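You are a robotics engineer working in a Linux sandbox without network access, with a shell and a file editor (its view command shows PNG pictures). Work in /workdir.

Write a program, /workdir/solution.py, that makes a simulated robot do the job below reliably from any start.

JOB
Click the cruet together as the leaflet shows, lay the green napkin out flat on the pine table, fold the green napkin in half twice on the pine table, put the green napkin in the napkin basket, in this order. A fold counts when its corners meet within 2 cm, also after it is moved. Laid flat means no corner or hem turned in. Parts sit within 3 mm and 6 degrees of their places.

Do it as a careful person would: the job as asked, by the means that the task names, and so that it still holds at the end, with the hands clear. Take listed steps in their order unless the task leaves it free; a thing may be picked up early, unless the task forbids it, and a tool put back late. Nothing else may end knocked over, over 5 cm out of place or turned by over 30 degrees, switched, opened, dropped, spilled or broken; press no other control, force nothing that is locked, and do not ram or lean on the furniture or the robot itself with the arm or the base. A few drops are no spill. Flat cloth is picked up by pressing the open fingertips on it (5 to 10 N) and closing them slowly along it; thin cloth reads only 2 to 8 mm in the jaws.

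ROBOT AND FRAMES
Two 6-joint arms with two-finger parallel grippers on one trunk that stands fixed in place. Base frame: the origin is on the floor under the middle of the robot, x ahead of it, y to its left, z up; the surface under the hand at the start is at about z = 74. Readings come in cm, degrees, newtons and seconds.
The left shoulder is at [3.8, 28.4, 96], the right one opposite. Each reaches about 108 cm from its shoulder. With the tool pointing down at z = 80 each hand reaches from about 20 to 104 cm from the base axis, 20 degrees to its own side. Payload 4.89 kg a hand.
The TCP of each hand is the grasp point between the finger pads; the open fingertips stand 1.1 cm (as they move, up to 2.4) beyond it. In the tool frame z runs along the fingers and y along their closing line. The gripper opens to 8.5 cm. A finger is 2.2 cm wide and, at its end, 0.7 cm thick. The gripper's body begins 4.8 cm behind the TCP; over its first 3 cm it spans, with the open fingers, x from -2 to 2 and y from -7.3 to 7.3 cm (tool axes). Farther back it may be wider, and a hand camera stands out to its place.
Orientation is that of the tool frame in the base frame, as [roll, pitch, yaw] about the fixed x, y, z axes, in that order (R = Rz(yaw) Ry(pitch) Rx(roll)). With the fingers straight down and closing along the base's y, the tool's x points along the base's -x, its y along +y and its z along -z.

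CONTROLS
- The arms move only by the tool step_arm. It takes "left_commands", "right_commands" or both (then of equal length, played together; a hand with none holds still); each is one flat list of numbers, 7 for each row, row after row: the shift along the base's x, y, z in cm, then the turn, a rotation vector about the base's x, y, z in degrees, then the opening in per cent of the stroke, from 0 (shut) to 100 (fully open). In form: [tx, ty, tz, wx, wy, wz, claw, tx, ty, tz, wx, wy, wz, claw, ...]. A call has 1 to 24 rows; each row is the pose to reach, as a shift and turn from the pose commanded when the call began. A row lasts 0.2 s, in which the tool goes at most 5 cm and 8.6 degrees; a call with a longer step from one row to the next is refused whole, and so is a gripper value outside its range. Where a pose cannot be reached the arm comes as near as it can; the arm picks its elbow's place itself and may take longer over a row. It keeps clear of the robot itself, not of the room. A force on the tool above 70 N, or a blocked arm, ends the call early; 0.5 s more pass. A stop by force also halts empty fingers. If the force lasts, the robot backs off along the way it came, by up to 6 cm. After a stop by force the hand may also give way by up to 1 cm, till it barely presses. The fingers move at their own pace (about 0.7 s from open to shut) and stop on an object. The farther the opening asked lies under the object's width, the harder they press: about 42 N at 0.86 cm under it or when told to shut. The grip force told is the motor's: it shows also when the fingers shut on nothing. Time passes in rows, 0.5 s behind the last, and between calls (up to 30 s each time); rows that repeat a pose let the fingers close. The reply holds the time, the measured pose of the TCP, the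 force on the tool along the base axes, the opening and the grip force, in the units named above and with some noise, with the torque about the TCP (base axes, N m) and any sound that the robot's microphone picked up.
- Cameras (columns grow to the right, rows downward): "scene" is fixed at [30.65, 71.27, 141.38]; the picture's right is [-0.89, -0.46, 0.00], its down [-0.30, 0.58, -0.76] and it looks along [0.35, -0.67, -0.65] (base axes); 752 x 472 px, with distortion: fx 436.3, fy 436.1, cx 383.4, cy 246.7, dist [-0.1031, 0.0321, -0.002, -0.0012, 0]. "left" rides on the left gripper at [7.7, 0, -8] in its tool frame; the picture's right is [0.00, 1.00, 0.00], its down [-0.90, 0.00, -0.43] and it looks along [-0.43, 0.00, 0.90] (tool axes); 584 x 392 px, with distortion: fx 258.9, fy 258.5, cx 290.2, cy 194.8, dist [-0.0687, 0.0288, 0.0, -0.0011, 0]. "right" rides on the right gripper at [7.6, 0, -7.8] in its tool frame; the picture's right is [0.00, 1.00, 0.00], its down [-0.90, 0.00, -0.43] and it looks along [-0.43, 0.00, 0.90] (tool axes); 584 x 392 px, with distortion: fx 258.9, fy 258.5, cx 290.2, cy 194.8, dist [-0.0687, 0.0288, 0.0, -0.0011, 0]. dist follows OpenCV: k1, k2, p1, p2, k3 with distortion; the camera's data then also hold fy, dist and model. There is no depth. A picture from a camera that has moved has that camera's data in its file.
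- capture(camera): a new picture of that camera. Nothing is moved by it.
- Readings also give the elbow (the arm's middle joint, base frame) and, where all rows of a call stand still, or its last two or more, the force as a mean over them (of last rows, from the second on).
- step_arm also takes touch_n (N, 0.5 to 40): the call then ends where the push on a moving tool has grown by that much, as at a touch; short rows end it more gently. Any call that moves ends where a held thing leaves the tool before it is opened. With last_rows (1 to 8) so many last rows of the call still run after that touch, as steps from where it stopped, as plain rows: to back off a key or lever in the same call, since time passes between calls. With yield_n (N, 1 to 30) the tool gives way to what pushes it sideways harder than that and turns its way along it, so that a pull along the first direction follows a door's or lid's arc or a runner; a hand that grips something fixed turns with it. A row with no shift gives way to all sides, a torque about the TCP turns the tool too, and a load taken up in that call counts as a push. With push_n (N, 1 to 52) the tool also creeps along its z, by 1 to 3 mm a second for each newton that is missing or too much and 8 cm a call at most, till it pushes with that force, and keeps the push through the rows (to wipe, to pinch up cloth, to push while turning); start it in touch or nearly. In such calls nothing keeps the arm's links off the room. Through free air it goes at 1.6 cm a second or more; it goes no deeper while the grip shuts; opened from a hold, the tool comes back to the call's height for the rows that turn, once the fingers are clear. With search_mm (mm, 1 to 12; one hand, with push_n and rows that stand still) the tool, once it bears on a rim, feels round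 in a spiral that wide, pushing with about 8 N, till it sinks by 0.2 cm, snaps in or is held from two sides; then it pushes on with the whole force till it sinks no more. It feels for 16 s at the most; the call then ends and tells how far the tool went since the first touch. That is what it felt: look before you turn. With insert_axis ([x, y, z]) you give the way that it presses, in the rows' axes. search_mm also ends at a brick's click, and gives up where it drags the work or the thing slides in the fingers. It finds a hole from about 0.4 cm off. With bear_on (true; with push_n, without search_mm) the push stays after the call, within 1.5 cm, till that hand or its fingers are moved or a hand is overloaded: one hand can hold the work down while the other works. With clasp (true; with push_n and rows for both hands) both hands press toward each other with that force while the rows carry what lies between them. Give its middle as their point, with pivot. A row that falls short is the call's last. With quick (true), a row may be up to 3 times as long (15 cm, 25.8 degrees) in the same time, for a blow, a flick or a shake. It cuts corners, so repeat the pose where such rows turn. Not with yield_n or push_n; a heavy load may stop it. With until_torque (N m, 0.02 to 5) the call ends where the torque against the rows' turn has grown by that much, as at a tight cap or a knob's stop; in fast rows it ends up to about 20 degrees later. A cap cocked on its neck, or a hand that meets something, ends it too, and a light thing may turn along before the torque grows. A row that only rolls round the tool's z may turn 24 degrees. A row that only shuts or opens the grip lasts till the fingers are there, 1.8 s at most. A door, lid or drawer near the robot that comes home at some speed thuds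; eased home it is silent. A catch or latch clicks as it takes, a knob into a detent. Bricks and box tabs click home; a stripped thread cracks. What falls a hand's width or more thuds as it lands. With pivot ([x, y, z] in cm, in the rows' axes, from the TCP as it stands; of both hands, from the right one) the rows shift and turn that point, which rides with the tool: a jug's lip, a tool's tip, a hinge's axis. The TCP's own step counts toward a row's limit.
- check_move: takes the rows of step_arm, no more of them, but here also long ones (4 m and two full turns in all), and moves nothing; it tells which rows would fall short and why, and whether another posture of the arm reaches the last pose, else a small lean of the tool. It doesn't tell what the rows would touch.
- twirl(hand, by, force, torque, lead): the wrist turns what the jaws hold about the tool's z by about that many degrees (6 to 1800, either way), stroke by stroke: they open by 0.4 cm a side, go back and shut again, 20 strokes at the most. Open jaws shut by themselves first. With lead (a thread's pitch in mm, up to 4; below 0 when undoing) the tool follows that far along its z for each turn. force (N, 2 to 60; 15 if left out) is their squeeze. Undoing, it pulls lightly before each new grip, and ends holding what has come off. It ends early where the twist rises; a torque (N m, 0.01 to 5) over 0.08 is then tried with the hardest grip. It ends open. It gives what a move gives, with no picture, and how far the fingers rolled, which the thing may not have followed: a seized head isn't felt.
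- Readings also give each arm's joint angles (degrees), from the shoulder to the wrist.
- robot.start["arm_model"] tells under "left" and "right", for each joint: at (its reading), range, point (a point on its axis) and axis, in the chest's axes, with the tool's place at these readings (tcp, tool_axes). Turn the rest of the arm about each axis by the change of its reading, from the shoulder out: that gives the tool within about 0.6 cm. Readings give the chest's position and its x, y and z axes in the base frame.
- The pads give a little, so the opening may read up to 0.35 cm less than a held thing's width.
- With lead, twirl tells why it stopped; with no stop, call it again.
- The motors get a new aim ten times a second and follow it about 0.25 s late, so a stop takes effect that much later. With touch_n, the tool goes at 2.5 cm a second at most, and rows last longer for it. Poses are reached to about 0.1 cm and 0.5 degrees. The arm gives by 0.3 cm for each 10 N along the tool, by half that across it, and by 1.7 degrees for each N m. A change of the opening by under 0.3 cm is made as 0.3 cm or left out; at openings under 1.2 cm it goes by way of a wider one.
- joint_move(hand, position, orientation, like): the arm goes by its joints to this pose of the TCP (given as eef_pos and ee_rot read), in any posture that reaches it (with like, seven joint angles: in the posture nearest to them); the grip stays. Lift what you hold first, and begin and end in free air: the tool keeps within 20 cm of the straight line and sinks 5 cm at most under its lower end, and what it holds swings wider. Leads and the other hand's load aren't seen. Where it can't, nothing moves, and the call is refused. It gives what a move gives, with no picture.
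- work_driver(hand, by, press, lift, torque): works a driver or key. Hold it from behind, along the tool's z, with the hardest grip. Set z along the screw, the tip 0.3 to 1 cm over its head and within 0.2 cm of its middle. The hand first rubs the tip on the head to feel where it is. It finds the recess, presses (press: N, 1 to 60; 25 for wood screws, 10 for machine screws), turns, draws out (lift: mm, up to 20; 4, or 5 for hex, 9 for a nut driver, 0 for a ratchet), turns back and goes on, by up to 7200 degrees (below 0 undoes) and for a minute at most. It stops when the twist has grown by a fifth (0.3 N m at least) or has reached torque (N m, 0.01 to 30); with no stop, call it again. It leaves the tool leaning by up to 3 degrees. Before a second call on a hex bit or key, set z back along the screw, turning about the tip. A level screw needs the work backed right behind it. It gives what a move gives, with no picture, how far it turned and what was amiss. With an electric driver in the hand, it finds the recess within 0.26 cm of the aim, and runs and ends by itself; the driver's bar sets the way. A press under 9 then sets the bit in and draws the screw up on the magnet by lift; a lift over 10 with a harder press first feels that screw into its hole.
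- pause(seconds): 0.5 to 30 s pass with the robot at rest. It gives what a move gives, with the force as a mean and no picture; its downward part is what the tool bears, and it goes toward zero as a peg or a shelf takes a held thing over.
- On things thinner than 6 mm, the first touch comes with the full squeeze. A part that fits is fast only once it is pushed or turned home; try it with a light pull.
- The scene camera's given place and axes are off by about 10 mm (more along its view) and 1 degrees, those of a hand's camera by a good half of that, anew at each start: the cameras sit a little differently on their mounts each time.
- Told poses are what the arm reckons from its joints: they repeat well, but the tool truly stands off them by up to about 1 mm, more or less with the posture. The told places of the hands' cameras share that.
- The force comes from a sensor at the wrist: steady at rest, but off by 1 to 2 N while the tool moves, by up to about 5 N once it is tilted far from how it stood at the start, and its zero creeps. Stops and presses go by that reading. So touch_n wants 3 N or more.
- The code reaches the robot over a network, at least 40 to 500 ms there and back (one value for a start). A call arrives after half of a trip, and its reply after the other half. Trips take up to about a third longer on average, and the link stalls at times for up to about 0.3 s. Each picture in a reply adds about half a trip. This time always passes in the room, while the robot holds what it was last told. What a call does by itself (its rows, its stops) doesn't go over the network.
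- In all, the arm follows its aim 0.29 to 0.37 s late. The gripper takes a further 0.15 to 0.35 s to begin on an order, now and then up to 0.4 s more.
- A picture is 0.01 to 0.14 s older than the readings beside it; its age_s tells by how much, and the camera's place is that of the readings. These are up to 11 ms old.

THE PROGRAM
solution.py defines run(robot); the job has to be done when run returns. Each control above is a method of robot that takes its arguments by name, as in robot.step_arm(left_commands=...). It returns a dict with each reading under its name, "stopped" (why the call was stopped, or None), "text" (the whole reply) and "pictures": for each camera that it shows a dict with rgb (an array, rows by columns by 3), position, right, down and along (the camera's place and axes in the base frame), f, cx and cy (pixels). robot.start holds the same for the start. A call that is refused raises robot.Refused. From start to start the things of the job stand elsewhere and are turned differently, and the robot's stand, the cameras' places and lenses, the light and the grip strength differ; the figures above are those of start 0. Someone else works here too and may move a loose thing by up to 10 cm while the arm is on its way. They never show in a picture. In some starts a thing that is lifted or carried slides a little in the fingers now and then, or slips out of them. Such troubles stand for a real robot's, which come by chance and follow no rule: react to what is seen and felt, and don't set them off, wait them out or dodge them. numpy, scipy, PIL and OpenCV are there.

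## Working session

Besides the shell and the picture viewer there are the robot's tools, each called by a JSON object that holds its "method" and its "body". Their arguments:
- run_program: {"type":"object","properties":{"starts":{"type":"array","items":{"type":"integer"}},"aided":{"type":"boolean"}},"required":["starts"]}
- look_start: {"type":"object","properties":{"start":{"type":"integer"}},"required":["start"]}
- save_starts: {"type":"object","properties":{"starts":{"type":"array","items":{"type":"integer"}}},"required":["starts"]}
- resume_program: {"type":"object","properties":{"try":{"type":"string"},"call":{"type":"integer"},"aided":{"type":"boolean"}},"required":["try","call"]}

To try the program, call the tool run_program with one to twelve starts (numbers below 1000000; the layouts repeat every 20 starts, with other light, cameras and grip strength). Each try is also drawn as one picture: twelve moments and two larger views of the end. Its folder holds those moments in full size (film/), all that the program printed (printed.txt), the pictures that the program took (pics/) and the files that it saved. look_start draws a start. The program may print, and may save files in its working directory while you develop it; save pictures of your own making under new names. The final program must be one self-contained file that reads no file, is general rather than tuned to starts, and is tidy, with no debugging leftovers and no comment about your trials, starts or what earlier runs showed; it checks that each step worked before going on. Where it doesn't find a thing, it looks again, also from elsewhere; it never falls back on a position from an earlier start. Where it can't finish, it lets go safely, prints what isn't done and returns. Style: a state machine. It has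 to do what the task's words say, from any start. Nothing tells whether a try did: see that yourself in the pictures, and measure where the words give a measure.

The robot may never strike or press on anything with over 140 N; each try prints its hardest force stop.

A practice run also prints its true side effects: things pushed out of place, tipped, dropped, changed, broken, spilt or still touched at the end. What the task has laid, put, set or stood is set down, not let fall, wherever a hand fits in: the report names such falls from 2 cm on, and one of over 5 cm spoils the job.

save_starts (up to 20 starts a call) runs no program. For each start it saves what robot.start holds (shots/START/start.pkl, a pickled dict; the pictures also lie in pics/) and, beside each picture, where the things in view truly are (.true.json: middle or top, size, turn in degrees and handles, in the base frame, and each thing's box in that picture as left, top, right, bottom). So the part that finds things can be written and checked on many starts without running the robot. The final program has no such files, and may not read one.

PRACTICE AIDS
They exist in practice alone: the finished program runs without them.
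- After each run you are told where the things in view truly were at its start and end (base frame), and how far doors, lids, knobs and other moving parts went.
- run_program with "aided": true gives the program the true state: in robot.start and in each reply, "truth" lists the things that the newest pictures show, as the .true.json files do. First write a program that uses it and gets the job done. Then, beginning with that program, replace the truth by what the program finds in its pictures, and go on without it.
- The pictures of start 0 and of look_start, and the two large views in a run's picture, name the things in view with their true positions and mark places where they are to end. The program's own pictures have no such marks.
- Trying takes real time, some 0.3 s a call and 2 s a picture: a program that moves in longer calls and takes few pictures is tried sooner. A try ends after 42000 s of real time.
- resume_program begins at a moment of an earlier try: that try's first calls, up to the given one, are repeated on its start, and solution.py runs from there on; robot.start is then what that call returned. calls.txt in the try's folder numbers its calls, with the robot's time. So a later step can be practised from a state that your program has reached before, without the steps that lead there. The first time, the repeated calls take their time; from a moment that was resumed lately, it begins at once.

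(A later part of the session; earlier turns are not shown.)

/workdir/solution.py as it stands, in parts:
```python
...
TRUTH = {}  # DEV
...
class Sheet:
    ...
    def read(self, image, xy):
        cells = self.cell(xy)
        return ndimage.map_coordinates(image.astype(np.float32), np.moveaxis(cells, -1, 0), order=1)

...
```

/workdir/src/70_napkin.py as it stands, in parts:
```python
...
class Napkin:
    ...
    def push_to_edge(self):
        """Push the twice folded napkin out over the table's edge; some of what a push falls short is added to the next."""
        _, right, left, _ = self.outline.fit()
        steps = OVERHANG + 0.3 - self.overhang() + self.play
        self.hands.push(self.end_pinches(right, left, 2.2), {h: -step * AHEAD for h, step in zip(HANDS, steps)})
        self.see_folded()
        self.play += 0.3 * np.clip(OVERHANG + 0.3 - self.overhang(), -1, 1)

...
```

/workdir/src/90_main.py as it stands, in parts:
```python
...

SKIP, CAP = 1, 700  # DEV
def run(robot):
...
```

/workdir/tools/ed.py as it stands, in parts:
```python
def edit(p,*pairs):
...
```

```bash
cd /workdir && python3 - <<'E'
exec(open('/workdir/tools/ed.py').read())
edit('70_napkin.py',("self.play += 0.3 * np.clip","self.play += 0.45 * np.clip"))
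edit('90_main.py',("SKIP, CAP = 1, 700","SKIP, CAP = 0, 2500"))
E
python3 tools/build.py final && python3 - <<'E'
import ast,re,collections
s=open('/workdir/solution.py').read(); t=ast.parse(s)
words=collections.Counter(re.findall(r'[A-Za-z_]\w*',s))
defs=[n.name for n in ast.walk(t) if isinstance(n,(ast.FunctionDef,ast.ClassDef))]
defs+=[a.asname or a.name for n in ast.walk(t) if isinstance(n,(ast.Import,ast.ImportFrom)) for a in n.names]
defs+=[x.id for n in t.body if isinstance(n,ast.Assign) for g in n.targets for x in ast.walk(g) if isinstance(x,ast.Name)]
defs+=[x.attr for x in ast.walk(t) if isinstance(x,ast.Attribute) and isinstance(x.ctx,ast.Store)]
print('unused',sorted({d for d in defs if words[d]<2}))
for f in ast.walk(t):
    if isinstance(f,ast.FunctionDef):
        st={x.id for x in ast.walk(f) if isinstance(x,ast.Name) and isinstance(x.ctx,ast.Store)}|{a.arg for a in f.args.args}
        ld={x.id for x in ast.walk(f) if isinstance(x,ast.Name) and isinstance(x.ctx,ast.Load)}
        u=st-ld-{'_','self'}
        if u: print(f.name,u)
import builtins,symtable
g={x for x in defs}|set(dir(builtins))
def walk(tab):
    for sym in tab.get_symbols():
        if sym.is_global() and sym.is_referenced() and sym.get_name() not in g: print('undefined',sym.get_name(),tab.get_name())
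    for c in tab.get_children(): walk(c)
walk(symtable.symtable(s,'s','exec'))
print(max(map(len,s.split('\n'))), [l for l in s.split('\n') if re.search(r'DEV|log\(|open\(|TRUTH|pickle',l)])
E
sed -n '/^# -* cameras\|^class View/,/^# -* the table/p' solution.py | head -170; sed -n '/^class Cruet/,/^# -* seeing the napkin/p' solution.py
```

```text
1805 lines
unused []
undefined h top
135 ['        self.tone = np.log(self.rgb + np.float32(6)) - np.float32(wood)']
# ---------------------------------------------------------------- cameras

CAMERA_PLACE = np.array([7.7, 0.0, -7.9])
CAMERA_AXIS = np.array([-0.43, 0.0, 0.903])


def camera_pose(target, distance, yaw=0.0, pitch=25.5):
    """The pose at which a hand's camera faces the target; at the default pitch it looks straight down."""
    rot = down(yaw, pitch)
    return Pose(np.asarray(target, float) - rot @ (distance * CAMERA_AXIS + CAMERA_PLACE), rot)


class View:
    """A picture with its camera, corrected by the error of its mount (shift and turn in camera axes)."""

    def __init__(self, picture, mount, wood, opening, holding=False):
        self.rgb = np.ascontiguousarray(picture['rgb'])
        self.tone = np.log(self.rgb + np.float32(6)) - np.float32(wood)
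        self.matrix = np.array([[picture['f'], 0, picture['cx']],
                                [0, picture.get('fy', picture['f']), picture['cy']], [0, 0, 1.0]])
        self.dist = np.array(picture.get('dist', np.zeros(5)), float)
        self.told = np.array(picture['position'], float), np.array([picture[k] for k in ('right', 'down', 'along')]).T
        self.remount(mount)
        self.clear = self._past_fingers(opening, holding)

    def remount(self, mount):
        origin, axes = self.told
        self.origin = origin + axes @ mount[:3]
        self.axes = axes @ Rotation.from_rotvec(mount[3:], degrees=True).as_matrix()

    def project(self, points):
        local = (np.asarray(points, float) - self.origin) @ self.axes
        depth = np.maximum(local[..., 2], 1e-3)
        x, y = np.clip(local[..., 0] / depth, -2, 2), np.clip(local[..., 1] / depth, -2, 2)
        k1, k2, p1, p2, k3 = self.dist
        r = x * x + y * y
        scale = 1 + r * (k1 + r * (k2 + r * k3))
        bent = np.stack([x * scale + 2 * p1 * x * y + p2 * (r + 2 * x * x),
                         y * scale + p1 * (r + 2 * y * y) + 2 * p2 * x * y], -1)
        return bent * np.diag(self.matrix)[:2] + self.matrix[:2, 2]

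    def local_rays(self, pixels):
        flat = cv2.undistortPoints(np.asarray(pixels, float).reshape(-1, 1, 2), self.matrix, self.dist)[:, 0]
        rays = np.column_stack([flat, np.ones(len(flat))])
        return rays / np.linalg.norm(rays, axis=1, keepdims=True)

    def _past_fingers(self, opening, holding):
        """The pixels that the hand itself leaves free."""
        to_camera = np.array([[0, 1, 0], [-CAMERA_AXIS[2], 0, CAMERA_AXIS[0]], CAMERA_AXIS])
        end, half = tip(opening), opening / 2
        blocks = [[(2.2, -4.8, -4.5, 4.5), (3.0, -6.0, -4.5, 4.5)]]
        for side in (1, -1):
            inner = -0.3 if holding else half - 0.25
            pad = [(1.35, end + 0.2, inner, half + 1.1), (1.35, end - 4.0, inner, half + 1.8)]
            link = [(1.6, end - 3.0, half - 0.3, half + 2.4), (2.2, -5.0, 0.5, 7.5)]
            blocks += [[(x, z, side * a, side * b) for x, z, a, b in block] for block in (pad, link)]
        clear = np.ones(self.rgb.shape[:2], np.uint8)
        for block in blocks:
            corners = np.array([(s * x, y, z) for x, z, *ys in block for y in ys for s in (1, -1)])
            pixels = self.project(self.told[0] + (corners - CAMERA_PLACE) @ (self.told[1] @ to_camera).T)
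            cv2.fillConvexPoly(clear, cv2.convexHull(np.round(pixels).astype(np.int32)), 0)
        return clear

    def sample(self, points):
        """The tone at points in the room, against that of the table's wood, and whether they are in view."""
        pixels = self.project(points).astype(np.float32)
        grid = pixels.reshape(-1, pixels.shape[-2], 2)
        tone = cv2.remap(self.tone, grid, None, cv2.INTER_LINEAR, borderMode=cv2.BORDER_REPLICATE)
        seen = cv2.remap(self.clear, grid, None, cv2.INTER_NEAREST)
        return tone.reshape(np.shape(points)), seen.reshape(np.shape(points)[:-1]) > 0


class Sheet:
    """A square grid laid over the table: rows run along x, columns along y."""

    def __init__(self, centre, half, step):
        self.step = step
        count = 2 * int(round(half / step)) + 1
        self.corner = np.asarray(centre, float)[:2] - count // 2 * step
        self.xy = self.place(np.indices((count, count)).transpose(1, 2, 0))

    def place(self, cells):
        return self.corner + np.asarray(cells) * self.step

    def cell(self, xy):
        return (np.asarray(xy) - self.corner) / self.step

    def points(self, z):
        return np.dstack([self.xy, np.broadcast_to(z, self.xy.shape[:2])])

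    def read(self, image, xy):
        cells = self.cell(xy)
        return ndimage.map_coordinates(image.astype(np.float32), np.moveaxis(cells, -1, 0), order=1)

    def peak(self, score):
        cell = np.unravel_index(np.argmax(score), score.shape)
        return self.place(cell), float(score[cell])


def blur(image, sigma):
    return cv2.GaussianBlur(np.asarray(image, np.float32), (0, 0), sigma)


def circle(radius, centre=(0.0, 0.0)):
    """An outline: points, and their outward normals."""
    normals = heading(np.linspace(0, 360, 90, endpoint=False)).T
    return np.asarray(centre) + radius * normals, normals


def rectangle(length, width, yaw):
    points, normals = [], []
    for quarter in range(4):
        normal = heading(yaw + 90 * quarter)
        out, along = (width, length) if quarter % 2 else (length, width)
        for offset in np.arange(1.5 - along / 2, along / 2 - 1.4, 0.2):
            points.append(normal * out / 2 + offset * across(normal))
            normals.append(normal)
    return np.array(points), np.array(normals)


class Edges:
    """The edges that pictures show at one height. With a tint, only those count at which the
    tone changes that way from the outside of an outline to its inside."""

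    def __init__(self, views, sheet, z, tint=None, faint=0.2):
        self.sheet, self.order = sheet, 2 if tint is None else 1
        self.field, self.weight = np.zeros(sheet.xy.shape, np.float32), np.zeros(sheet.xy.shape[:2], np.float32)
        for view in views:
            tone, seen = view.sample(sheet.points(z))
            tone = blur(tone if tint is None else tone @ np.float32(tint), max(0.8, 0.05 / sheet.step))
            gx, gy = np.gradient(tone, sheet.step, axis=(0, 1))
            if tint is None:
                power = (gx * gx + gy * gy).mean(2) + faint ** 2
                field = np.dstack([(gx * gx - gy * gy).mean(2) / power, 2 * (gx * gy).mean(2) / power])
            else:
                field = -np.dstack([gx, gy]) / np.sqrt(gx * gx + gy * gy + faint ** 2)[..., None]
            self.field += field * seen[..., None]
            self.weight += seen

    def match(self, *outlines):
        """For each cell, how well the edges follow the outlines placed there, from -1 to 1."""
        points, normals = (np.vstack(part) for part in zip(*outlines))
        reach = int(np.abs(points).max() / self.sheet.step) + 2
        cells = points / self.sheet.step + reach
        angle = self.order * np.arctan2(normals[:, 1], normals[:, 0])
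        low, rest = np.floor(cells).astype(int), cells % 1

        def gather(image, values):
            kernel = np.zeros((2 * reach + 1,) * 2, np.float32)
            for corner in np.ndindex(2, 2):
                np.add.at(kernel, tuple((low + corner).T), values * np.abs(1 - rest - corner).prod(1))
            return cv2.filter2D(image, -1, kernel / len(points), borderType=cv2.BORDER_CONSTANT)

        total = gather(self.field[..., 0], np.cos(angle)) + gather(self.field[..., 1], np.sin(angle))
        return total / np.maximum(gather(self.weight, 1.0) + 0.15, 0.7)


# ---------------------------------------------------------------- the table and what stands on it
class Cruet:
    """Finds the stand and the parts and seats them with the right hand."""

    HAND = 'right'

    def __init__(self, rig, edge, tray, stand):
        self.rig, self.edge, self.tray = rig, edge, tray
        self.sockets = {'centre': stand}
        self.seated = []
        self.places = {}
        self.held = None

    def filled(self):
        return {part.socket: part for part in self.seated}

    def foot(self, place):
        return TABLE + 0.4 * bool(self.tray.gap(place) < 0)

    def posts(self, but=None):
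        """All that stands in the hand's way."""
        loose = [(place, part.width / 2, self.foot(place) + part.height)
                 for part, place in self.places.items() if part is not but]
        seated = [(self.sockets[part.socket], part.width / 2, part.rest + part.height)
                  for part in self.seated if but is None or part.socket != but.socket or self.held is None]
        return loose + seated + self.tray.posts()

    def roomy_yaw(self, pos, opening, posts):
        return max(range(-90, 91, 10), key=lambda yaw: min(clearance(pos, yaw, opening, posts), 1.5) - abs(yaw) / 250)

    def see_stand(self):
        """Measure the stand from two sides; returns the pictures."""
        for distance in (24, 24, 40, 24, 46, 24):
            near = self.sockets['centre']
            views = [self.rig.view(self.HAND, at(near, RING), distance + 4 * (HANDLE in self.seated), yaw, pitch)
                     for yaw, pitch in ((0, 22), (-30, -8))]
            centre = find_disc(views, self.edge, near, distance - 8)
            if centre is not None:
                self.sockets = find_sockets(views, centre, self.filled())
                if norm(centre - near) < 4 and distance < 30:
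                    return views
        raise Trouble('the cruet stand is not to be found')

    def see_parts(self, wide=False):
        """Find the loose parts that stand upright on or around the tray."""
        near = self.tray.centre
        views = [self.rig.view(self.HAND, at(near, TABLE + 2), 42 if wide else 32, yaw, pitch)
                 for yaw, pitch in (((30, 25), (-30, 10), (0, -5)) if wide else ((0, 20), (45, -5), (-45, -5)))]
        self.tray = find_box(views, TRAY, self.edge, near, 14) or self.tray
        stand = find_disc(views, self.edge, self.sockets['centre'], 12)
        stand = self.sockets['centre'] if stand is None else stand

        def allowed(xy):
            return (np.linalg.norm(xy - stand, axis=-1) > STAND_RADIUS + 0.8) & in_reach(xy, self.edge)

        self.places = {}
        for part in PARTS:
            if part not in self.seated:
                place, score = find_part(views, part, TABLE + 0.3, near, 32 if wide else 22, allowed)
                if score > 0.5:
                    self.places[part] = place

    def stand_route(self, obstacles):
        """A way for the stand over bare table to the tray's right, where it leaves room for the napkin."""
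        start, tray = self.sockets['centre'], self.tray
        right = tray.centre[1] - np.abs(rectangle(tray.length, tray.width, tray.yaw)[0][:, 1]).max()
        routes = []
        for depth, sway, spare in product(np.arange(18, 30, 2), (0, 3, 6, -3), (10.5, 13, 16)):
            goal = np.array([max(tray.centre[0] + 2, self.edge + 14), right - spare])
            back = tray.centre[0] + depth
            route = np.array([start, (back, start[1] + sway), (back, goal[1]), goal])
            track = np.vstack([np.linspace(a, b, 14) for a, b in zip(route, route[1:])])[2:]
            gap = min(tray.gap(track).min(), cKDTree(obstacles).query(track)[0].min()) - STAND_RADIUS
            routes.append((min(gap, 3.5) - 0.05 * (depth + abs(sway) + spare), route, track))
        return max(routes, key=lambda entry: entry[0])[1:]

    def stand_is_aside(self):
        return self.sockets['centre'][1] < self.tray.centre[1] - 10

    def carry_stand(self, obstacles):
        """Take the stand by the inner walls of two sockets and carry it just over the table."""
        rig, hand, posts = self.rig, self.HAND, self.posts()
        self.see_stand()
        centre = self.sockets['centre']
        route, track = self.stand_route(np.vstack([obstacles, *self.places.values()]))
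        height = PLATE + 0.2 + tip(4.5)
        grips = []
        for a, b in combinations(('red', 'white', 'black'), 2):
            offset = (self.sockets[a] + self.sockets[b]) / 2 - centre
            yaw = yaw_closing(self.sockets[a] - self.sockets[b])
            gap = min(clearance(at(point + offset, height), yaw, 5.4, posts) for point in track[::2])
            grips.append((min(gap, 2) - abs(yaw) / 100, offset, yaw))
        _, offset, yaw = max(grips, key=lambda grip: grip[0])
        rig.travel({hand: Pose(at(centre + offset, height + 7), down(yaw), WIDE)})
        now = find_disc([rig.look(hand)], self.edge, centre, 3)
        if now is None or norm(now - centre) > 0.45:
            return
        rig.go_exactly(hand, at(centre + offset, height + 2), opening=5.4)
        if not rig.go(hand, at(centre + offset, height), touch_n=4) or rig.pos(hand)[2] < height + 0.3:
            rig.go(hand, opening=0.0, hold=2)
            if 3.3 < rig.width(hand) < 4.7:
                rig.go(hand, at(centre + offset, height + 0.6), speed=3)
                rig.move({hand: [Pose(at(point + offset, height + 0.6)) for point in route[1:]]}, speed=14)
                self.sockets['centre'] = rig.pos(hand)[:2] - offset
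                if rig.width(hand) > 3:
                    rig.go(hand, at(rig.aim[hand].pos, height - 0.1), touch_n=5)
            if rig.width(hand) > 3:
                rig.go(hand, opening=5.4, hold=1)
        rig.shift(hand, 6 * UP)
        self.see_stand()

    def pick(self, part):
        """Take the part; False if it is not where it was seen or does not stay in the fingers."""
        rig, hand = self.rig, self.HAND
        place, opening = self.places[part], part.width + 1.4
        foot, posts = self.foot(place), self.posts(part)
        height = foot + part.hold + tip(part.width)
        yaw = self.roomy_yaw(at(place, height), opening, posts)
        hover = next(z for z in np.arange(foot + part.height + 6, TABLE + 30)
                     if clearance(at(place, z), yaw, WIDE, posts) > 1)
        rig.travel({hand: Pose(at(place, hover), down(yaw), WIDE)})
        view = rig.look(hand)
        place, score = find_part([view], part, foot, find_part([view], part, foot, place, 2.0)[0], 0.5)
        if score < 0.3 or norm(place - self.places[part]) > 1.2:
            return False
        rig.go(hand, opening=opening)
        rig.go_exactly(hand, at(place, foot + part.height + 0.5 + tip(opening)))
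        if rig.go(hand, at(place, height), touch_n=4):
            rig.shift(hand, 6 * UP)
            return False
        rig.go(hand, opening=0.0, hold=2)
        self.held = part
        if not self.holds():
            self.let_go(part)
            return False
        del self.places[part]
        return True

    def holds(self):
        return abs(self.rig.width(self.HAND) - self.held.width) < 0.45

    def let_go(self, part):
        self.rig.go(self.HAND, opening=part.width + 0.9, hold=1)
        self.rig.shift(self.HAND, (part.height - part.hold + 1) * UP, speed=10)
        self.held = None

    def bring(self, part):
        """Carry the part to just over its seat, looking once more whether the stand is still there.
        Returns whether the part is still in the fingers."""
        rig, hand = self.rig, self.HAND
        reach = part.hold + tip(part.width)
        for _ in range(6):
            seat, posts = self.sockets[part.socket], self.posts(part)
            yaw = self.roomy_yaw(at(seat, part.rest + reach), part.width + 0.9, posts)
            start = rig.aim[hand]
            spot = seat - 4 * down(yaw)[:2, 0]
            way = list(zip(np.linspace(start.pos[:2], spot, 12), np.linspace(yaw_of(start.rot), yaw, 12))) + [(seat, yaw)]
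            places, radius, top = (np.array(column) for column in zip(*posts))
            under = cKDTree([xy for xy, _ in way]).query(places)[0] < radius + part.width / 2 + 1.2
            low = max([*top[under], TUBE, part.rim]) + 0.9 + reach
            height = next(z for z in np.arange(max(low, start.pos[2]), TABLE + 40, 0.5)
                          if all(clearance(at(xy, z), turn, part.width, posts) > 0.9 for xy, turn in way))
            rig.go(hand, at(start.pos, height), speed=10)
            if self.holds():
                rig.go(hand, at(spot, height), down(yaw), speed=14, hold=1)
            if not self.holds():
                return False
            view = rig.look(hand)
            centre = find_disc([view], self.edge, self.sockets['centre'], 14)
            if centre is None or norm(centre - self.sockets['centre']) < 0.5:
                rig.go(hand, at(seat, height), speed=10)
                rig.go_exactly(hand, at(seat, part.rim + 0.5 + reach), speed=8)
                return self.holds()
            self.follow_stand(centre, height)
        raise Trouble('the cruet stand does not stay in its place')

    def follow_stand(self, centre, height):
        """Measure a stand that has been moved, with the part still in the hand."""
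        rig, hand, views = self.rig, self.HAND, []
        for yaw in (30, -30):
            rig.travel({hand: Pose(at(centre - 6 * down(yaw)[:2, 0], height + 4), down(yaw))}, above=height + 8)
            views.append(rig.look(hand))
        better = find_disc(views, self.edge, centre, 12)
        self.sockets = find_sockets(views, centre if better is None else better, self.filled())

    def seat(self, part):
        """Lower the part and push it home. Returns whether it is as deep as its seat, and whether it was heard to snap in."""
        rig, hand = self.rig, self.HAND
        reach = part.hold + tip(part.width)
        bottom = at(rig.aim[hand].pos, part.rest + reach - 1.0)
        heard = ''
        for options in (dict(pos=bottom, speed=1.5, touch_n=5),) * 3 + (dict(hold=5, push_n=14, search_mm=6),):
            rig.go(hand, **options)
            heard += rig.heard
            if rig.pos(hand)[2] - reach < part.rest + 0.5 or rig.force(hand)[2] > 12:
                break
        if 'snap' not in heard:
            rig.go(hand, hold=5, push_n=17 if part.snaps else 10)
            heard += rig.heard
        deep = abs(rig.pos(hand)[2] - reach - part.rest) < 0.6
        rig.shift(hand, 0.25 * UP)
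        return deep, 'snap' in heard

    def draw_back(self, part):
        """Raise a part that has missed its seat, and measure the stand again."""
        height = part.rim + part.hold + 9
        self.rig.go(self.HAND, at(self.rig.aim[self.HAND].pos, height), speed=8)
        self.follow_stand(self.sockets['centre'], height)

    def press(self, part, place):
        """Press on the part with the fingertips. Returns whether it snapped in or is down as far as it goes."""
        rig, hand = self.rig, self.HAND
        top = part.rest + part.height + tip(0)
        rig.travel({hand: Pose(at(place, top + 1.5), None, 0.0)}, hold=4)
        rig.go(hand, at(place, top - 0.5), speed=1.5, touch_n=5)
        snapped = 'snap' in rig.heard
        for force in (28, 40, 52):
            if not snapped and rig.pos(hand)[2] < top + 0.55:
                rig.go(hand, hold=7, push_n=force)
                snapped = 'snap' in rig.heard
        home = snapped or (rig.force(hand)[2] > 45 and abs(rig.pos(hand)[2] - top) < 0.4)
        rig.shift(hand, 4 * UP, speed=10)
        return home

    def sits(self, part):
        """Whether the part is seen upright in its seat."""
        self.seated.append(part)
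        views = self.see_stand()
        self.seated.pop()
        seat = self.sockets[part.socket]
        place, score = find_part(views, part, part.rest, seat, 0.8)
        return score > 0.3 and norm(place - seat) < 0.35


# ---------------------------------------------------------------- seeing the napkin
```

{"method": "run_program", "body": {"starts": [140,141,142,143,144,145,146,147,148,149,150,151]}}

```text
start 140: the program ran to its end; ended at 635 s after 344 calls; force stops 0; side effects: none; picture: runs/048_start140/film.png
truly, at the start (base frame, cm): cruet stand middle [55.7, -12.3, 75.5], turned -4.0 degrees; cruet salt pot middle [63.7, -38.4, 76.9], turned -92.0 degrees; cruet pepper pot middle [63.9, -31.6, 76.9], turned -92.0 degrees; pick holder middle [71.2, -38.7, 77.1], turned -92.0 degrees; cruet handle middle [71.4, -31.9, 80.4], turned -92.0 degrees; white cruet top middle [56.4, -31.3, 75.1], turned -92.0 degrees; black cruet top middle [56.2, -38.1, 75.1], turned -92.0 degrees; green napkin middle [62.0, 8.2, 75.6], its own corners [[72.2, 11.2, 75.0], [68.3, 0.2, 74.1], [66.8, 0.4, 77.2], [47.0, 13.9, 74.1]], 38% lying open; pine table top [87.5, -20.5, 74.0], turned -90.0 degrees; linen basket top [59.5, 32.0, 74.5], turned -92.0 degrees; cruet tray middle [63.8, -35.0, 75.7], turned -92.0 degrees; napkin basket middle [59.5, 32.0, 76.0], turned -92.0 degrees
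truly, at the end (base frame, cm): cruet stand middle [65.6, -53.0, 75.5], turned -4.0 degrees; cruet salt pot middle [62.5, -54.6, 77.7], turned -131.0 degrees; cruet pepper pot middle [68.6, -55.1, 77.7], turned -90.0 degrees; pick holder middle [65.9, -49.5, 77.9], turned -102.0 degrees; cruet handle middle [65.6, -53.0, 81.2], turned -92.0 degrees; white cruet top middle [62.5, -54.6, 80.0], turned -151.0 degrees; black cruet top middle [68.6, -55.1, 80.0], turned -2.0 degrees; green napkin middle [59.2, 32.3, 74.8], its own corners [[65.9, 24.8, 74.6], [66.0, 24.9, 74.6], [65.8, 25.2, 74.7], [65.4, 25.3, 74.9]], 27% lying open; pine table top [87.5, -20.5, 74.0], turned -90.0 degrees; linen basket top [59.5, 32.0, 74.5], turned -92.0 degrees; napkin basket middle [59.5, 32.0, 76.0], turned -92.0 degrees; cruet tray middle [63.8, -35.0, 75.7], turned -92.0 degrees
All done.

start 141: the program ran to its end; ended at 814 s after 387 calls; force stops 0; side effects: none; picture: runs/048_start141/film.png
truly, at the start (base frame, cm): cruet stand middle [63.2, -30.7, 75.5], turned 134.0 degrees; cruet salt pot middle [61.1, -52.2, 76.9], turned -95.0 degrees; cruet pepper pot middle [61.7, -45.5, 76.9], turned -95.0 degrees; pick holder middle [68.5, -52.9, 77.1], turned -95.0 degrees; cruet handle middle [69.1, -46.1, 80.4], turned -95.0 degrees; white cruet top middle [54.2, -44.8, 75.1], turned -95.0 degrees; black cruet top middle [53.6, -51.6, 75.1], turned -95.0 degrees; green napkin middle [62.0, -6.8, 75.6], its own corners [[72.2, -3.8, 75.0], [68.3, -14.8, 74.1], [66.8, -14.6, 77.2], [47.0, -1.1, 74.1]], 38% lying open; pine table top [87.5, -35.5, 74.0], turned -90.0 degrees; linen basket top [60.9, 16.0, 74.5], turned -91.0 degrees; cruet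 tray middle [61.4, -48.9, 75.7], turned -95.0 degrees; napkin basket middle [60.9, 16.0, 76.0], turned -91.0 degrees
truly, at the end (base frame, cm): cruet stand middle [63.4, -67.2, 75.5], turned 133.0 degrees; cruet salt pot middle [66.8, -68.3, 77.7], turned -136.0 degrees; cruet pepper pot middle [62.6, -63.8, 77.7], turned -106.0 degrees; pick holder middle [60.7, -69.7, 77.9], turned -135.0 degrees; cruet handle middle [63.4, -67.2, 81.2], turned -95.0 degrees; white cruet top middle [66.8, -68.3, 80.0], turned -155.0 degrees; black cruet top middle [62.6, -63.8, 80.0], turned -175.0 degrees; green napkin middle [60.7, 15.9, 74.8], its own corners [[67.9, 9.4, 74.8], [67.7, 9.3, 74.9], [67.2, 8.8, 74.9], [68.2, 9.5, 74.7]], 26% lying open; pine table top [87.5, -35.5, 74.0], turned -90.0 degrees; linen basket top [60.9, 16.1, 74.5], turned -91.0 degrees; cruet tray middle [61.4, -48.9, 75.7], turned -95.0 degrees
All done.

start 142: the program ran to its end; ended at 939 s after 510 calls; force stops 0; side effects: none; picture: runs/048_start142/film.png
truly, at the start (base frame, cm): cruet stand middle [61.8, -24.5, 75.5], turned -163.0 degrees; cruet salt pot middle [58.5, -47.9, 76.9], turned -90.0 degrees; cruet pepper pot middle [58.5, -41.1, 76.9], turned -90.0 degrees; pick holder middle [66.0, -47.9, 77.1], turned -90.0 degrees; cruet handle middle [66.0, -41.1, 80.4], turned -90.0 degrees; white cruet top middle [51.0, -41.1, 75.1], turned -90.0 degrees; black cruet top middle [51.0, -47.9, 75.1], turned -90.0 degrees; green napkin middle [57.0, -1.8, 75.6], its own corners [[67.2, 1.2, 75.0], [63.3, -9.8, 74.1], [61.8, -9.6, 77.2], [42.0, 3.9, 74.1]], 38% lying open; pine table top [82.5, -30.5, 74.0], turned -90.0 degrees; linen basket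 top [54.7, 20.9, 74.5], turned -92.0 degrees; napkin basket middle [54.7, 20.9, 76.0], turned -92.0 degrees; cruet tray middle [58.5, -44.5, 75.7], turned -90.0 degrees
truly, at the end (base frame, cm): cruet stand middle [60.4, -62.0, 75.5], turned -160.0 degrees; cruet salt pot middle [62.8, -59.3, 77.7], turned -50.0 degrees; cruet pepper pot middle [57.0, -61.4, 77.7], turned -85.0 degrees; pick holder middle [61.6, -65.4, 77.9], turned -149.0 degrees; cruet handle middle [60.4, -62.0, 81.2], turned -84.0 degrees; white cruet top middle [62.8, -59.3, 80.0], turned 1.0 degrees; black cruet top middle [57.0, -61.4, 80.0], turned 0.0 degrees; green napkin middle [54.4, 21.1, 74.8], its own corners [[61.4, 14.0, 74.6], [59.4, 15.7, 74.8], [60.7, 14.1, 74.7], [60.7, 13.8, 74.8]], 27% lying open; pine table top [82.5, -30.5, 74.0], turned -90.0 degrees; linen basket top [54.7, 20.9, 74.5], turned -92.0 degrees; cruet tray middle [58.6, -44.1, 75.7], turned -89.0 degrees; napkin basket middle [54.7, 20.9, 76.0], turned -92.0 degrees
All done.

start 143: the program ran to its end; ended at 733 s after 344 calls; force stops 0; side effects: none; picture: runs/048_start143/film.png
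truly, at the start (base frame, cm): cruet stand middle [53.6, -14.8, 75.5], turned 118.0 degrees; cruet salt pot middle [53.5, -38.4, 76.9], turned -83.0 degrees; cruet pepper pot middle [52.7, -31.6, 76.9], turned -83.0 degrees; pick holder middle [60.9, -37.4, 77.1], turned -83.0 degrees; cruet handle middle [60.1, -30.7, 80.4], turned -83.0 degrees; white cruet top middle [45.2, -32.5, 75.1], turned -83.0 degrees; black cruet top middle [46.0, -39.3, 75.1], turned -83.0 degrees; green napkin middle [52.0, 8.2, 75.6], its own corners [[62.2, 11.2, 75.0], [58.3, 0.2, 74.1], [56.8, 0.4, 77.2], [37.0, 13.9, 74.1]], 38% lying open; pine table top [77.5, -20.5, 74.0], turned -90.0 degrees; linen basket top [51.7, 32.5, 74.5], turned -90.0 degrees; napkin basket middle [51.7, 32.5, 76.0], turned -90.0 degrees; cruet tray middle [53.1, -35.0, 75.7], turned -83.0 degrees
truly, at the end (base frame, cm): cruet stand middle [55.1, -53.8, 75.5], turned 119.0 degrees; cruet salt pot middle [58.3, -55.7, 77.7], turned -43.0 degrees; cruet pepper pot middle [55.3, -50.2, 77.7], turned -103.0 degrees; pick holder middle [52.0, -55.6, 77.9], turned -152.0 degrees; cruet handle middle [55.1, -53.8, 81.2], turned -83.0 degrees; white cruet top middle [58.3, -55.7, 80.0], turned -23.0 degrees; black cruet top middle [55.3, -50.2, 80.0], turned -13.0 degrees; green napkin middle [51.3, 33.2, 74.7], its own corners [[57.4, 25.3, 74.7], [57.6, 25.9, 74.8], [56.5, 25.3, 75.2], [57.5, 25.5, 74.7]], 27% lying open; pine table top [77.5, -20.5, 74.0], turned -90.0 degrees; linen basket top [51.7, 32.5, 74.5], turned -90.0 degrees; cruet tray middle [53.1, -35.0, 75.7], turned -83.0 degrees; napkin basket middle [51.7, 32.5, 76.0], turned -90.0 degrees
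All done.

start 144: the program ran to its end; ended at 879 s after 402 calls; force stops 0; side effects: none; picture: runs/048_start144/film.png
truly, at the start (base frame, cm): cruet stand middle [48.1, -23.1, 75.5], turned 33.0 degrees; cruet salt pot middle [49.0, -47.4, 76.9], turned -89.0 degrees; cruet pepper pot middle [48.9, -40.6, 76.9], turned -89.0 degrees; pick holder middle [56.5, -47.2, 77.1], turned -89.0 degrees; cruet handle middle [56.4, -40.5, 80.4], turned -89.0 degrees; white cruet top middle [41.4, -40.7, 75.1], turned -89.0 degrees; black cruet top middle [41.5, -47.5, 75.1], turned -89.0 degrees; green napkin middle [47.0, -1.8, 75.6], its own corners [[57.2, 1.2, 75.0], [53.3, -9.8, 74.1], [51.8, -9.6, 77.2], [32.0, 3.9, 74.1]], 38% lying open; pine table top [72.5, -30.5, 74.0], turned -90.0 degrees; linen basket top [46.7, 22.5, 74.5], turned -90.0 degrees; cruet tray middle [49.0, -44.0, 75.7], turned -89.0 degrees; napkin basket middle [46.7, 22.5, 76.0], turned -90.0 degrees
truly, at the end (base frame, cm): cruet stand middle [51.0, -61.9, 75.5], turned 32.0 degrees; cruet salt pot middle [49.4, -65.1, 77.7], turned -49.0 degrees; cruet pepper pot middle [54.6, -61.8, 77.7], turned -89.0 degrees; pick holder middle [49.0, -58.9, 77.9], turned 131.0 degrees; cruet handle middle [51.0, -61.9, 81.2], turned -89.0 degrees; white cruet top middle [49.4, -65.1, 80.0], turned 1.0 degrees; black cruet top middle [54.6, -61.8, 80.0], turned -148.0 degrees; green napkin middle [47.5, 22.5, 74.8], its own corners [[54.8, 15.8, 74.9], [54.6, 16.0, 74.9], [54.1, 15.9, 75.0], [54.7, 15.7, 74.8]], 28% lying open; pine table top [72.5, -30.5, 74.0], turned -90.0 degrees; linen basket top [46.7, 22.5, 74.5], turned -90.0 degrees; cruet tray middle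 [49.0, -44.0, 75.7], turned -89.0 degrees; napkin basket middle [46.7, 22.5, 76.0], turned -90.0 degrees
All done.

start 145: the program ran to its end; ended at 1910 s after 899 calls; force stops 0; side effects: none; picture: runs/048_start145/film.png
truly, at the start (base frame, cm): cruet stand middle [51.5, -12.9, 75.5], turned 92.0 degrees; cruet salt pot middle [51.7, -37.5, 76.9], turned -83.0 degrees; cruet pepper pot middle [50.8, -30.8, 76.9], turned -83.0 degrees; pick holder middle [59.1, -36.5, 77.1], turned -83.0 degrees; cruet handle middle [58.3, -29.8, 80.4], turned -83.0 degrees; white cruet top middle [43.4, -31.7, 75.1], turned -83.0 degrees; black cruet top middle [44.3, -38.5, 75.1], turned -83.0 degrees; green napkin middle [52.0, 8.2, 75.6], its own corners [[62.2, 11.2, 75.0], [58.3, 0.2, 74.1], [56.8, 0.4, 77.2], [37.0, 13.9, 74.1]], 38% lying open; pine table top [77.5, -20.5, 74.0], turned -90.0 degrees; linen basket top [51.0, 31.4, 74.5], turned -88.0 degrees; napkin basket middle [51.0, 31.4, 76.0], turned -88.0 degrees; cruet tray middle [51.3, -34.1, 75.7], turned -83.0 degrees
truly, at the end (base frame, cm): cruet stand middle [53.0, -53.0, 75.5], turned 92.0 degrees; cruet salt pot middle [54.9, -56.1, 77.7], turned -43.0 degrees; cruet pepper pot middle [54.8, -49.8, 77.7], turned -132.0 degrees; pick holder middle [49.4, -53.1, 77.9], turned -172.0 degrees; cruet handle middle [53.0, -53.0, 81.2], turned -82.0 degrees; white cruet top middle [54.9, -56.1, 80.0], turned -23.0 degrees; black cruet top middle [54.8, -49.8, 80.0], turned -3.0 degrees; green napkin middle [50.7, 31.2, 74.8], its own corners [[58.2, 24.7, 74.6], [58.1, 25.0, 74.8], [57.8, 24.6, 75.1], [58.0, 24.6, 74.6]], 26% lying open; pine table top [77.5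, -20.5, 74.0], turned -90.0 degrees; linen basket top [51.0, 31.4, 74.5], turned -88.0 degrees; cruet tray middle [51.3, -34.1, 75.7], turned -83.0 degrees; napkin basket middle [51.0, 31.4, 76.0], turned -88.0 degrees
All done.

start 146: the program ran to its end; ended at 2036 s after 1015 calls; force stops 0; side effects: none; picture: runs/048_start146/film.png
truly, at the start (base frame, cm): cruet stand middle [62.5, -19.9, 75.5], turned -32.0 degrees; cruet salt pot middle [56.1, -42.8, 76.9], turned -94.0 degrees; cruet pepper pot middle [56.5, -36.0, 76.9], turned -94.0 degrees; pick holder middle [63.5, -43.3, 77.1], turned -94.0 degrees; cruet handle middle [64.0, -36.5, 80.4], turned -94.0 degrees; white cruet top middle [49.0, -35.5, 75.1], turned -94.0 degrees; black cruet top middle [48.6, -42.3, 75.1], turned -94.0 degrees; green napkin middle [57.0, 3.2, 75.6], its own corners [[67.2, 6.2, 75.0], [63.3, -4.8, 74.1], [61.8, -4.6, 77.2], [42.0, 8.9, 74.1]], 38% lying open; pine table top [82.5, -25.5, 74.0], turned -90.0 degrees; linen basket top [56.3, 27.3, 74.5], turned -90.0 degrees; napkin basket middle [56.3, 27.3, 76.0], turned -90.0 degrees; cruet tray middle [56.3, -39.4, 75.7], turned -94.0 degrees
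truly, at the end (base frame, cm): cruet stand middle [58.4, -57.7, 75.5], turned -33.0 degrees; cruet salt pot middle [54.8, -57.5, 77.7], turned -134.0 degrees; cruet pepper pot middle [60.0, -60.8, 77.7], turned -94.0 degrees; pick holder middle [60.3, -54.7, 77.9], turned -123.0 degrees; cruet handle middle [58.4, -57.7, 81.2], turned -94.0 degrees; white cruet top middle [54.8, -57.5, 80.0], turned -154.0 degrees; black cruet top middle [60.0, -60.8, 80.0], turned -170.0 degrees; green napkin middle [67.2, -8.4, 74.2], its own corners [[78.6, 3.2, 74.1], [77.2, -22.9, 74.2], [49.6, -18.8, 74.1], [59.6, 6.0, 75.6]], 87% lying open; pine table top [82.5, -25.5, 74.0], turned -90.0 degrees; linen basket top [56.5, 27.9, 74.5], turned -92.0 degrees; cruet tray middle [56.3, -39.4, 75.7], turned -94.0 degrees; napkin basket middle [56.5, 27.9, 76.0], turned -92.0 degrees
Stopped: laying the napkin flat failed 36 times
Not done: lay the napkin flat; fold it once; fold it again; put it in the basket

start 147: the program ran to its end; ended at 697 s after 328 calls; force stops 0; side effects: none; picture: runs/048_start147/film.png
truly, at the start (base frame, cm): cruet stand middle [52.7, -24.6, 75.5], turned 107.0 degrees; cruet salt pot middle [48.5, -47.9, 76.9], turned -90.0 degrees; cruet pepper pot middle [48.5, -41.1, 76.9], turned -90.0 degrees; pick holder middle [56.0, -47.9, 77.1], turned -90.0 degrees; cruet handle middle [56.0, -41.1, 80.4], turned -90.0 degrees; white cruet top middle [41.0, -41.1, 75.1], turned -90.0 degrees; black cruet top middle [41.0, -47.9, 75.1], turned -90.0 degrees; green napkin middle [47.0, -1.8, 75.6], its own corners [[57.2, 1.2, 75.0], [53.3, -9.8, 74.1], [51.8, -9.6, 77.2], [32.0, 3.9, 74.1]], 38% lying open; pine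 table top [72.5, -30.5, 74.0], turned -90.0 degrees; linen basket top [45.7, 21.5, 74.5], turned -93.0 degrees; napkin basket middle [45.7, 21.5, 76.0], turned -93.0 degrees; cruet tray middle [48.5, -44.5, 75.7], turned -90.0 degrees
truly, at the end (base frame, cm): cruet stand middle [50.6, -61.9, 75.5], turned 107.0 degrees; cruet salt pot middle [53.3, -64.4, 77.7], turned -91.0 degrees; cruet pepper pot middle [51.4, -58.4, 77.7], turned -119.0 degrees; pick holder middle [47.1, -63.0, 77.9], turned -170.0 degrees; cruet handle middle [50.6, -61.9, 81.2], turned -90.0 degrees; white cruet top middle [53.3, -64.4, 80.0], turned 0.0 degrees; black cruet top middle [51.4, -58.4, 80.0], turned -51.0 degrees; green napkin middle [44.7, 21.5, 74.8], its own corners [[51.0, 14.4, 74.8], [51.5, 14.4, 74.6], [51.5, 14.5, 74.7], [51.0, 14.3, 74.7]], 26% lying open; pine table top [72.5, -30.5, 74.0], turned -90.0 degrees; linen basket top [45.7, 21.5, 74.5], turned -93.0 degrees; cruet tray middle [48.5, -44.5, 75.7], turned -90.0 degrees; napkin basket middle [45.7, 21.5, 76.0], turned -93.0 degrees
All done.

start 148: the program ran to its end; ended at 600 s after 321 calls; force stops 0; side effects: none; picture: runs/048_start148/film.png
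truly, at the start (base frame, cm): cruet stand middle [68.4, -31.5, 75.5], turned -114.0 degrees; cruet salt pot middle [66.8, -52.0, 76.9], turned -88.0 degrees; cruet pepper pot middle [66.6, -45.2, 76.9], turned -88.0 degrees; pick holder middle [74.3, -51.7, 77.1], turned -88.0 degrees; cruet handle middle [74.1, -44.9, 80.4], turned -88.0 degrees; white cruet top middle [59.1, -45.5, 75.1], turned -88.0 degrees; black cruet top middle [59.3, -52.2, 75.1], turned -88.0 degrees; green napkin middle [67.0, -6.8, 75.6], its own corners [[77.2, -3.8, 75.0], [73.3, -14.8, 74.1], [71.8, -14.6, 77.2], [52.0, -1.1, 74.1]], 38% lying open; pine table top [92.5, -35.5, 74.0], turned -90.0 degrees; linen basket top [66.7, 17.5, 74.5], turned -90.0 degrees; cruet tray middle [66.7, -48.6, 75.7], turned -88.0 degrees; napkin basket middle [66.7, 17.5, 76.0], turned -90.0 degrees
truly, at the end (base frame, cm): cruet stand middle [68.4, -66.4, 75.5], turned -113.0 degrees; cruet salt pot middle [68.0, -62.9, 77.7], turned -53.0 degrees; cruet pepper pot middle [65.6, -68.7, 77.7], turned -58.0 degrees; pick holder middle [71.7, -67.8, 77.9], turned 162.0 degrees; cruet handle middle [68.4, -66.4, 81.2], turned -75.0 degrees; white cruet top middle [68.0, -62.9, 80.0], turned -34.0 degrees; black cruet top middle [65.6, -68.7, 80.0], turned -8.0 degrees; green napkin middle [66.7, 17.3, 74.8], its own corners [[73.4, 11.3, 75.3], [74.5, 11.1, 74.6], [74.5, 11.1, 74.7], [74.3, 11.2, 74.8]], 27% lying open; pine table top [92.5, -35.5, 74.0], turned -90.0 degrees; linen basket top [66.7, 17.5, 74.5], turned -90.0 degrees; cruet tray middle [66.7, -48.6, 75.7], turned -88.0 degrees
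All done.

start 149: the program ran to its end; ended at 843 s after 444 calls; force stops 0; side effects: none; picture: runs/048_start149/film.png
truly, at the start (base frame, cm): cruet stand middle [55.4, -27.6, 75.5], turned -48.0 degrees; cruet salt pot middle [54.4, -53.8, 76.9], turned -82.0 degrees; cruet pepper pot middle [53.4, -47.0, 76.9], turned -82.0 degrees; pick holder middle [61.8, -52.7, 77.1], turned -82.0 degrees; cruet handle middle [60.9, -46.0, 80.4], turned -82.0 degrees; white cruet top middle [46.0, -48.1, 75.1], turned -82.0 degrees; black cruet top middle [47.0, -54.9, 75.1], turned -82.0 degrees; green napkin middle [52.0, -6.8, 75.6], its own corners [[62.2, -3.8, 75.0], [58.3, -14.8, 74.1], [56.8, -14.6, 77.2], [37.0, -1.1, 74.1]], 38% lying open; pine table top [77.5, -35.5, 74.0], turned -90.0 degrees; linen basket top [49.2, 16.3, 74.5], turned -90.0 degrees; cruet tray middle [53.9, -50.4, 75.7], turned -82.0 degrees; napkin basket middle [49.2, 16.3, 76.0], turned -90.0 degrees
truly, at the end (base frame, cm): cruet stand middle [55.8, -69.3, 75.5], turned -48.0 degrees; cruet salt pot middle [52.4, -68.2, 77.7], turned -51.0 degrees; cruet pepper pot middle [56.6, -72.9, 77.7], turned -92.0 degrees; pick holder middle [58.4, -66.9, 77.9], turned -141.0 degrees; cruet handle middle [55.8, -69.3, 81.2], turned -81.0 degrees; white cruet top middle [52.4, -68.2, 80.0], turned -22.0 degrees; black cruet top middle [56.6, -72.9, 80.0], turned -2.0 degrees; green napkin middle [49.2, 16.1, 74.8], its own corners [[56.1, 9.8, 74.9], [56.6, 9.9, 74.6], [56.7, 10.1, 74.7], [56.7, 9.9, 74.9]], 27% lying open; pine table top [77.5, -35.5, 74.0], turned -90.0 degrees; linen basket top [49.3, 16.6, 74.5], turned -91.0 degrees; cruet tray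 middle [53.9, -50.4, 75.7], turned -82.0 degrees
All done.

start 150: the program ran to its end; ended at 2403 s after 1040 calls; force stops 0; side effects: none; picture: runs/048_start150/film.png
truly, at the start (base frame, cm): cruet stand middle [44.6, -28.6, 75.5], turned 63.0 degrees; cruet salt pot middle [45.5, -53.6, 76.9], turned -88.0 degrees; cruet pepper pot middle [45.2, -46.8, 76.9], turned -88.0 degrees; pick holder middle [53.0, -53.3, 77.1], turned -88.0 degrees; cruet handle middle [52.7, -46.5, 80.4], turned -88.0 degrees; white cruet top middle [37.8, -47.1, 75.1], turned -88.0 degrees; black cruet top middle [38.0, -53.9, 75.1], turned -88.0 degrees; green napkin middle [47.0, -6.8, 75.6], its own corners [[57.2, -3.8, 75.0], [53.3, -14.8, 74.1], [51.8, -14.6, 77.2], [32.0, -1.1, 74.1]], 38% lying open; pine table top [72.5, -35.5, 74.0], turned -90.0 degrees; linen basket top [45.6, 13.7, 74.5], turned -92.0 degrees; napkin basket middle [45.6, 13.7, 76.0], turned -92.0 degrees; cruet tray middle [45.4, -50.2, 75.7], turned -88.0 degrees
truly, at the end (base frame, cm): cruet stand middle [47.4, -68.1, 75.5], turned 63.0 degrees; cruet salt pot middle [47.7, -71.7, 77.7], turned -48.0 degrees; cruet pepper pot middle [50.5, -66.1, 77.7], turned -68.0 degrees; pick holder middle [44.2, -66.5, 77.9], turned 162.0 degrees; cruet handle middle [47.4, -68.1, 81.2], turned -88.0 degrees; white cruet top middle [47.7, -71.7, 80.0], turned -28.0 degrees; black cruet top middle [50.5, -66.1, 80.0], turned -18.0 degrees; green napkin middle [45.6, 14.8, 74.8], its own corners [[52.0, 7.5, 74.8], [52.1, 7.2, 74.6], [52.0, 6.9, 74.6], [50.7, 8.0, 75.7]], 27% lying open; pine table top [72.5, -35.5, 74.0], turned -90.0 degrees; linen basket top [45.8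, 14.6, 74.5], turned -93.0 degrees; cruet tray middle [45.4, -50.2, 75.7], turned -88.0 degrees
All done.

start 151: the program ran to its end; ended at 589 s after 338 calls; force stops 0; side effects: none; picture: runs/048_start151/film.png
truly, at the start (base frame, cm): cruet stand middle [51.4, -26.7, 75.5], turned -113.0 degrees; cruet salt pot middle [47.8, -47.2, 76.9], turned -87.0 degrees; cruet pepper pot middle [47.4, -40.5, 76.9], turned -87.0 degrees; pick holder middle [55.3, -46.8, 77.1], turned -87.0 degrees; cruet handle middle [54.9, -40.0, 80.4], turned -87.0 degrees; white cruet top middle [39.9, -40.9, 75.1], turned -87.0 degrees; black cruet top middle [40.3, -47.7, 75.1], turned -87.0 degrees; green napkin middle [47.0, -1.8, 75.6], its own corners [[57.2, 1.2, 75.0], [53.3, -9.8, 74.1], [51.8, -9.6, 77.2], [32.0, 3.9, 74.1]], 38% lying open; pine table top [72.5, -30.5, 74.0], turned -90.0 degrees; linen basket top [45.5, 20.7, 74.5], turned -85.0 degrees; cruet tray middle [47.6, -43.9, 75.7], turned -87.0 degrees; napkin basket middle [45.5, 20.7, 76.0], turned -85.0 degrees
truly, at the end (base frame, cm): cruet stand middle [49.4, -61.8, 75.5], turned -112.0 degrees; cruet salt pot middle [49.0, -58.3, 77.7], turned -47.0 degrees; cruet pepper pot middle [46.6, -64.0, 77.7], turned -57.0 degrees; pick holder middle [52.7, -63.2, 77.9], turned 164.0 degrees; cruet handle middle [49.4, -61.8, 81.2], turned -86.0 degrees; white cruet top middle [49.0, -58.3, 80.0], turned 3.0 degrees; black cruet top middle [46.6, -64.0, 80.0], turned -7.0 degrees; green napkin middle [44.7, 20.4, 74.8], its own corners [[52.2, 14.3, 74.7], [52.4, 14.4, 74.7], [52.2, 14.2, 74.8], [52.2, 14.3, 74.6]], 26% lying open; pine table top [72.5, -30.5, 74.0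], turned -90.0 degrees; linen basket top [45.5, 20.7, 74.5], turned -85.0 degrees; cruet tray middle [47.6, -43.9, 75.7], turned -87.0 degrees; napkin basket middle [45.5, 20.7, 76.0], turned -85.0 degrees
All done.
```

```bash
cd /workdir && cp -r src /tmp/src_048 && cp solution.py /tmp/solution_048.py && cat tools/dev.py && for s in 142 145 146 150; do echo $s $(ls runs/048_start$s/pics/*.png | wc -l); done; head -30 runs/048_start146/calls.txt; ls runs/048_start146/pics | head -8
```

```text
import sys,glob,json,os,types,pickle,numpy as np,cv2
_s=''.join(open(m).read() for m in sorted(glob.glob('/workdir/src/[0-9][0-9]_*.py'))).replace("open('log.txt', 'w')","__import__('sys').stdout if __import__('os').environ.get('V') else open('/dev/null','w')")
exec(compile(_s,'sol','exec'),globals())
def load(path,mount=np.zeros(6),wood=np.zeros(3),opening=8.5,holding=False):
    d=json.load(open(path.replace('.png','.json'))); d['rgb']=cv2.imread(path)[:,:,::-1].copy()
    return View(d,mount,wood,opening,holding)
def truth0(i):
    th={}
    for c in ('scene','left','right'):
        for t in json.load(open(f'/workdir/shots/{i%20}/pics/000_{c}.true.json'))['things']: th[t['name']]=t
    return th
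def sheet(ims,cols,path='/workdir/v/a.png',s=1):
    ims=[np.dstack([i]*3) if i.ndim==2 else i for i in ims]
    ims=[cv2.resize(np.clip(i,0,255).astype(np.uint8),None,fx=s,fy=s,interpolation=cv2.INTER_AREA if s<1 else cv2.INTER_CUBIC) for i in ims]
    H=max(i.shape[0] for i in ims); W=max(i.shape[1] for i in ims)
    ims=[cv2.copyMakeBorder(i,0,H-i.shape[0]+2,0,W-i.shape[1]+2,0) for i in ims]
    while len(ims)%cols: ims.append(ims[0]*0)
    cv2.imwrite(path,np.vstack([np.hstack(ims[i:i+cols]) for i in range(0,len(ims),cols)])[:,:,::-1])

np.set_printoptions(precision=2,suppress=True,linewidth=200)
def show(tone,wood=np.log([225,180,115])): return np.clip(np.exp(tone+wood)-6,0,255)[::-1,::-1]
def heat(m,lo=0,hi=1): return cv2.applyColorMap(np.clip((np.asarray(m,float)[::-1,::-1]-lo)/(hi-lo)*255,0,255).astype(np.uint8),cv2.COLORMAP_VIRIDIS)[:,:,::-1]
def views(run,h):
    m,w=pickle.load(open('/workdir/v/cal.pkl','rb'))[run,h]
    return [load(f,m,w) for f in sorted(glob.glob(f'/workdir/runs/{run}/pics/*_{h}.png'))]
RUNS=[(f'012_start{i}',i) for i in (3,21,22,24,25,26,27,38)]
def rundir(r): return glob.glob(f'/workdir/runs/{r}*')[0]
def pic(run,n,opening=8.5,holding=False,cal=True):
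    """n as in the log"""
    d=rundir(run); f=picfile(run,n); h=f.split('_')[-1][:-4]
    if cal and h!='scene': m,w=pickle.load(open(f'{d}/cal.pkl','rb')); return load(f,m[h],w[h],opening,holding)
    return load(f)
def loglines(run): return open(rundir(run)+'/log.txt').read().split('\n')
def pics_before(L,i,k=2): return [int(x.split()[1]) for x in L[:i] if x.startswith('   pic') and 'scene' not in x][-k:]
def picfile(run,n):
    ns=[int(x.split()[1]) for x in loglines(run) if x.startswith('   pic')]
    fs=sorted((f for f in glob.glob(rundir(run)+'/pics/*.png') if not f.split('/')[-1].startswith('000')),key=lambda f:int(f.split('/')[-1].split('_')[0]))
    return fs[len(fs)-len(ns)+ns.index(n)]
def topview(v,sh,z=74.3,O=None):
    t,seen=v.sample(sh.points(z)); im=np.ascontiguousarray(np.clip(np.exp(t+np.log([200,160,105]))-6,0,255).astype(np.uint8)); im[~seen]//=3
    if O is not None:
        for p in sh.cell(O.points): cv2.circle(im,(int(p[1]),int(p[0])),1,(0,0,255),-1)
    return im[::-1,::-1]
def edge_of(run): return truth0(int(run.split('start')[1]))['pine table']['top'][0]-41
142 96
145 125
146 127
150 157
1 1.8 s step_arm
2 1.8 s capture
3 1.9 s capture
4 4.1 s step_arm
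5 5.8 s step_arm
6 5.9 s capture
7 8.5 s step_arm
8 8.5 s capture
9 10.5 s step_arm
10 10.6 s capture
11 13.7 s step_arm
12 13.8 s capture
13 16.4 s step_arm
14 16.4 s capture
15 18.4 s step_arm
16 18.5 s capture
17 23.2 s step_arm
18 27.3 s step_arm
19 27.4 s capture
20 30.0 s step_arm
21 30.0 s capture
22 32.0 s step_arm
23 32.0 s capture
24 35.2 s step_arm
25 35.3 s capture
26 37.9 s step_arm
27 37.9 s capture
28 39.9 s step_arm
29 40.0 s capture
30 47.9 s step_arm
000_left.json
000_left.png
000_right.json
000_right.png
000_scene.json
000_scene.png
002_left.json
002_left.png
```

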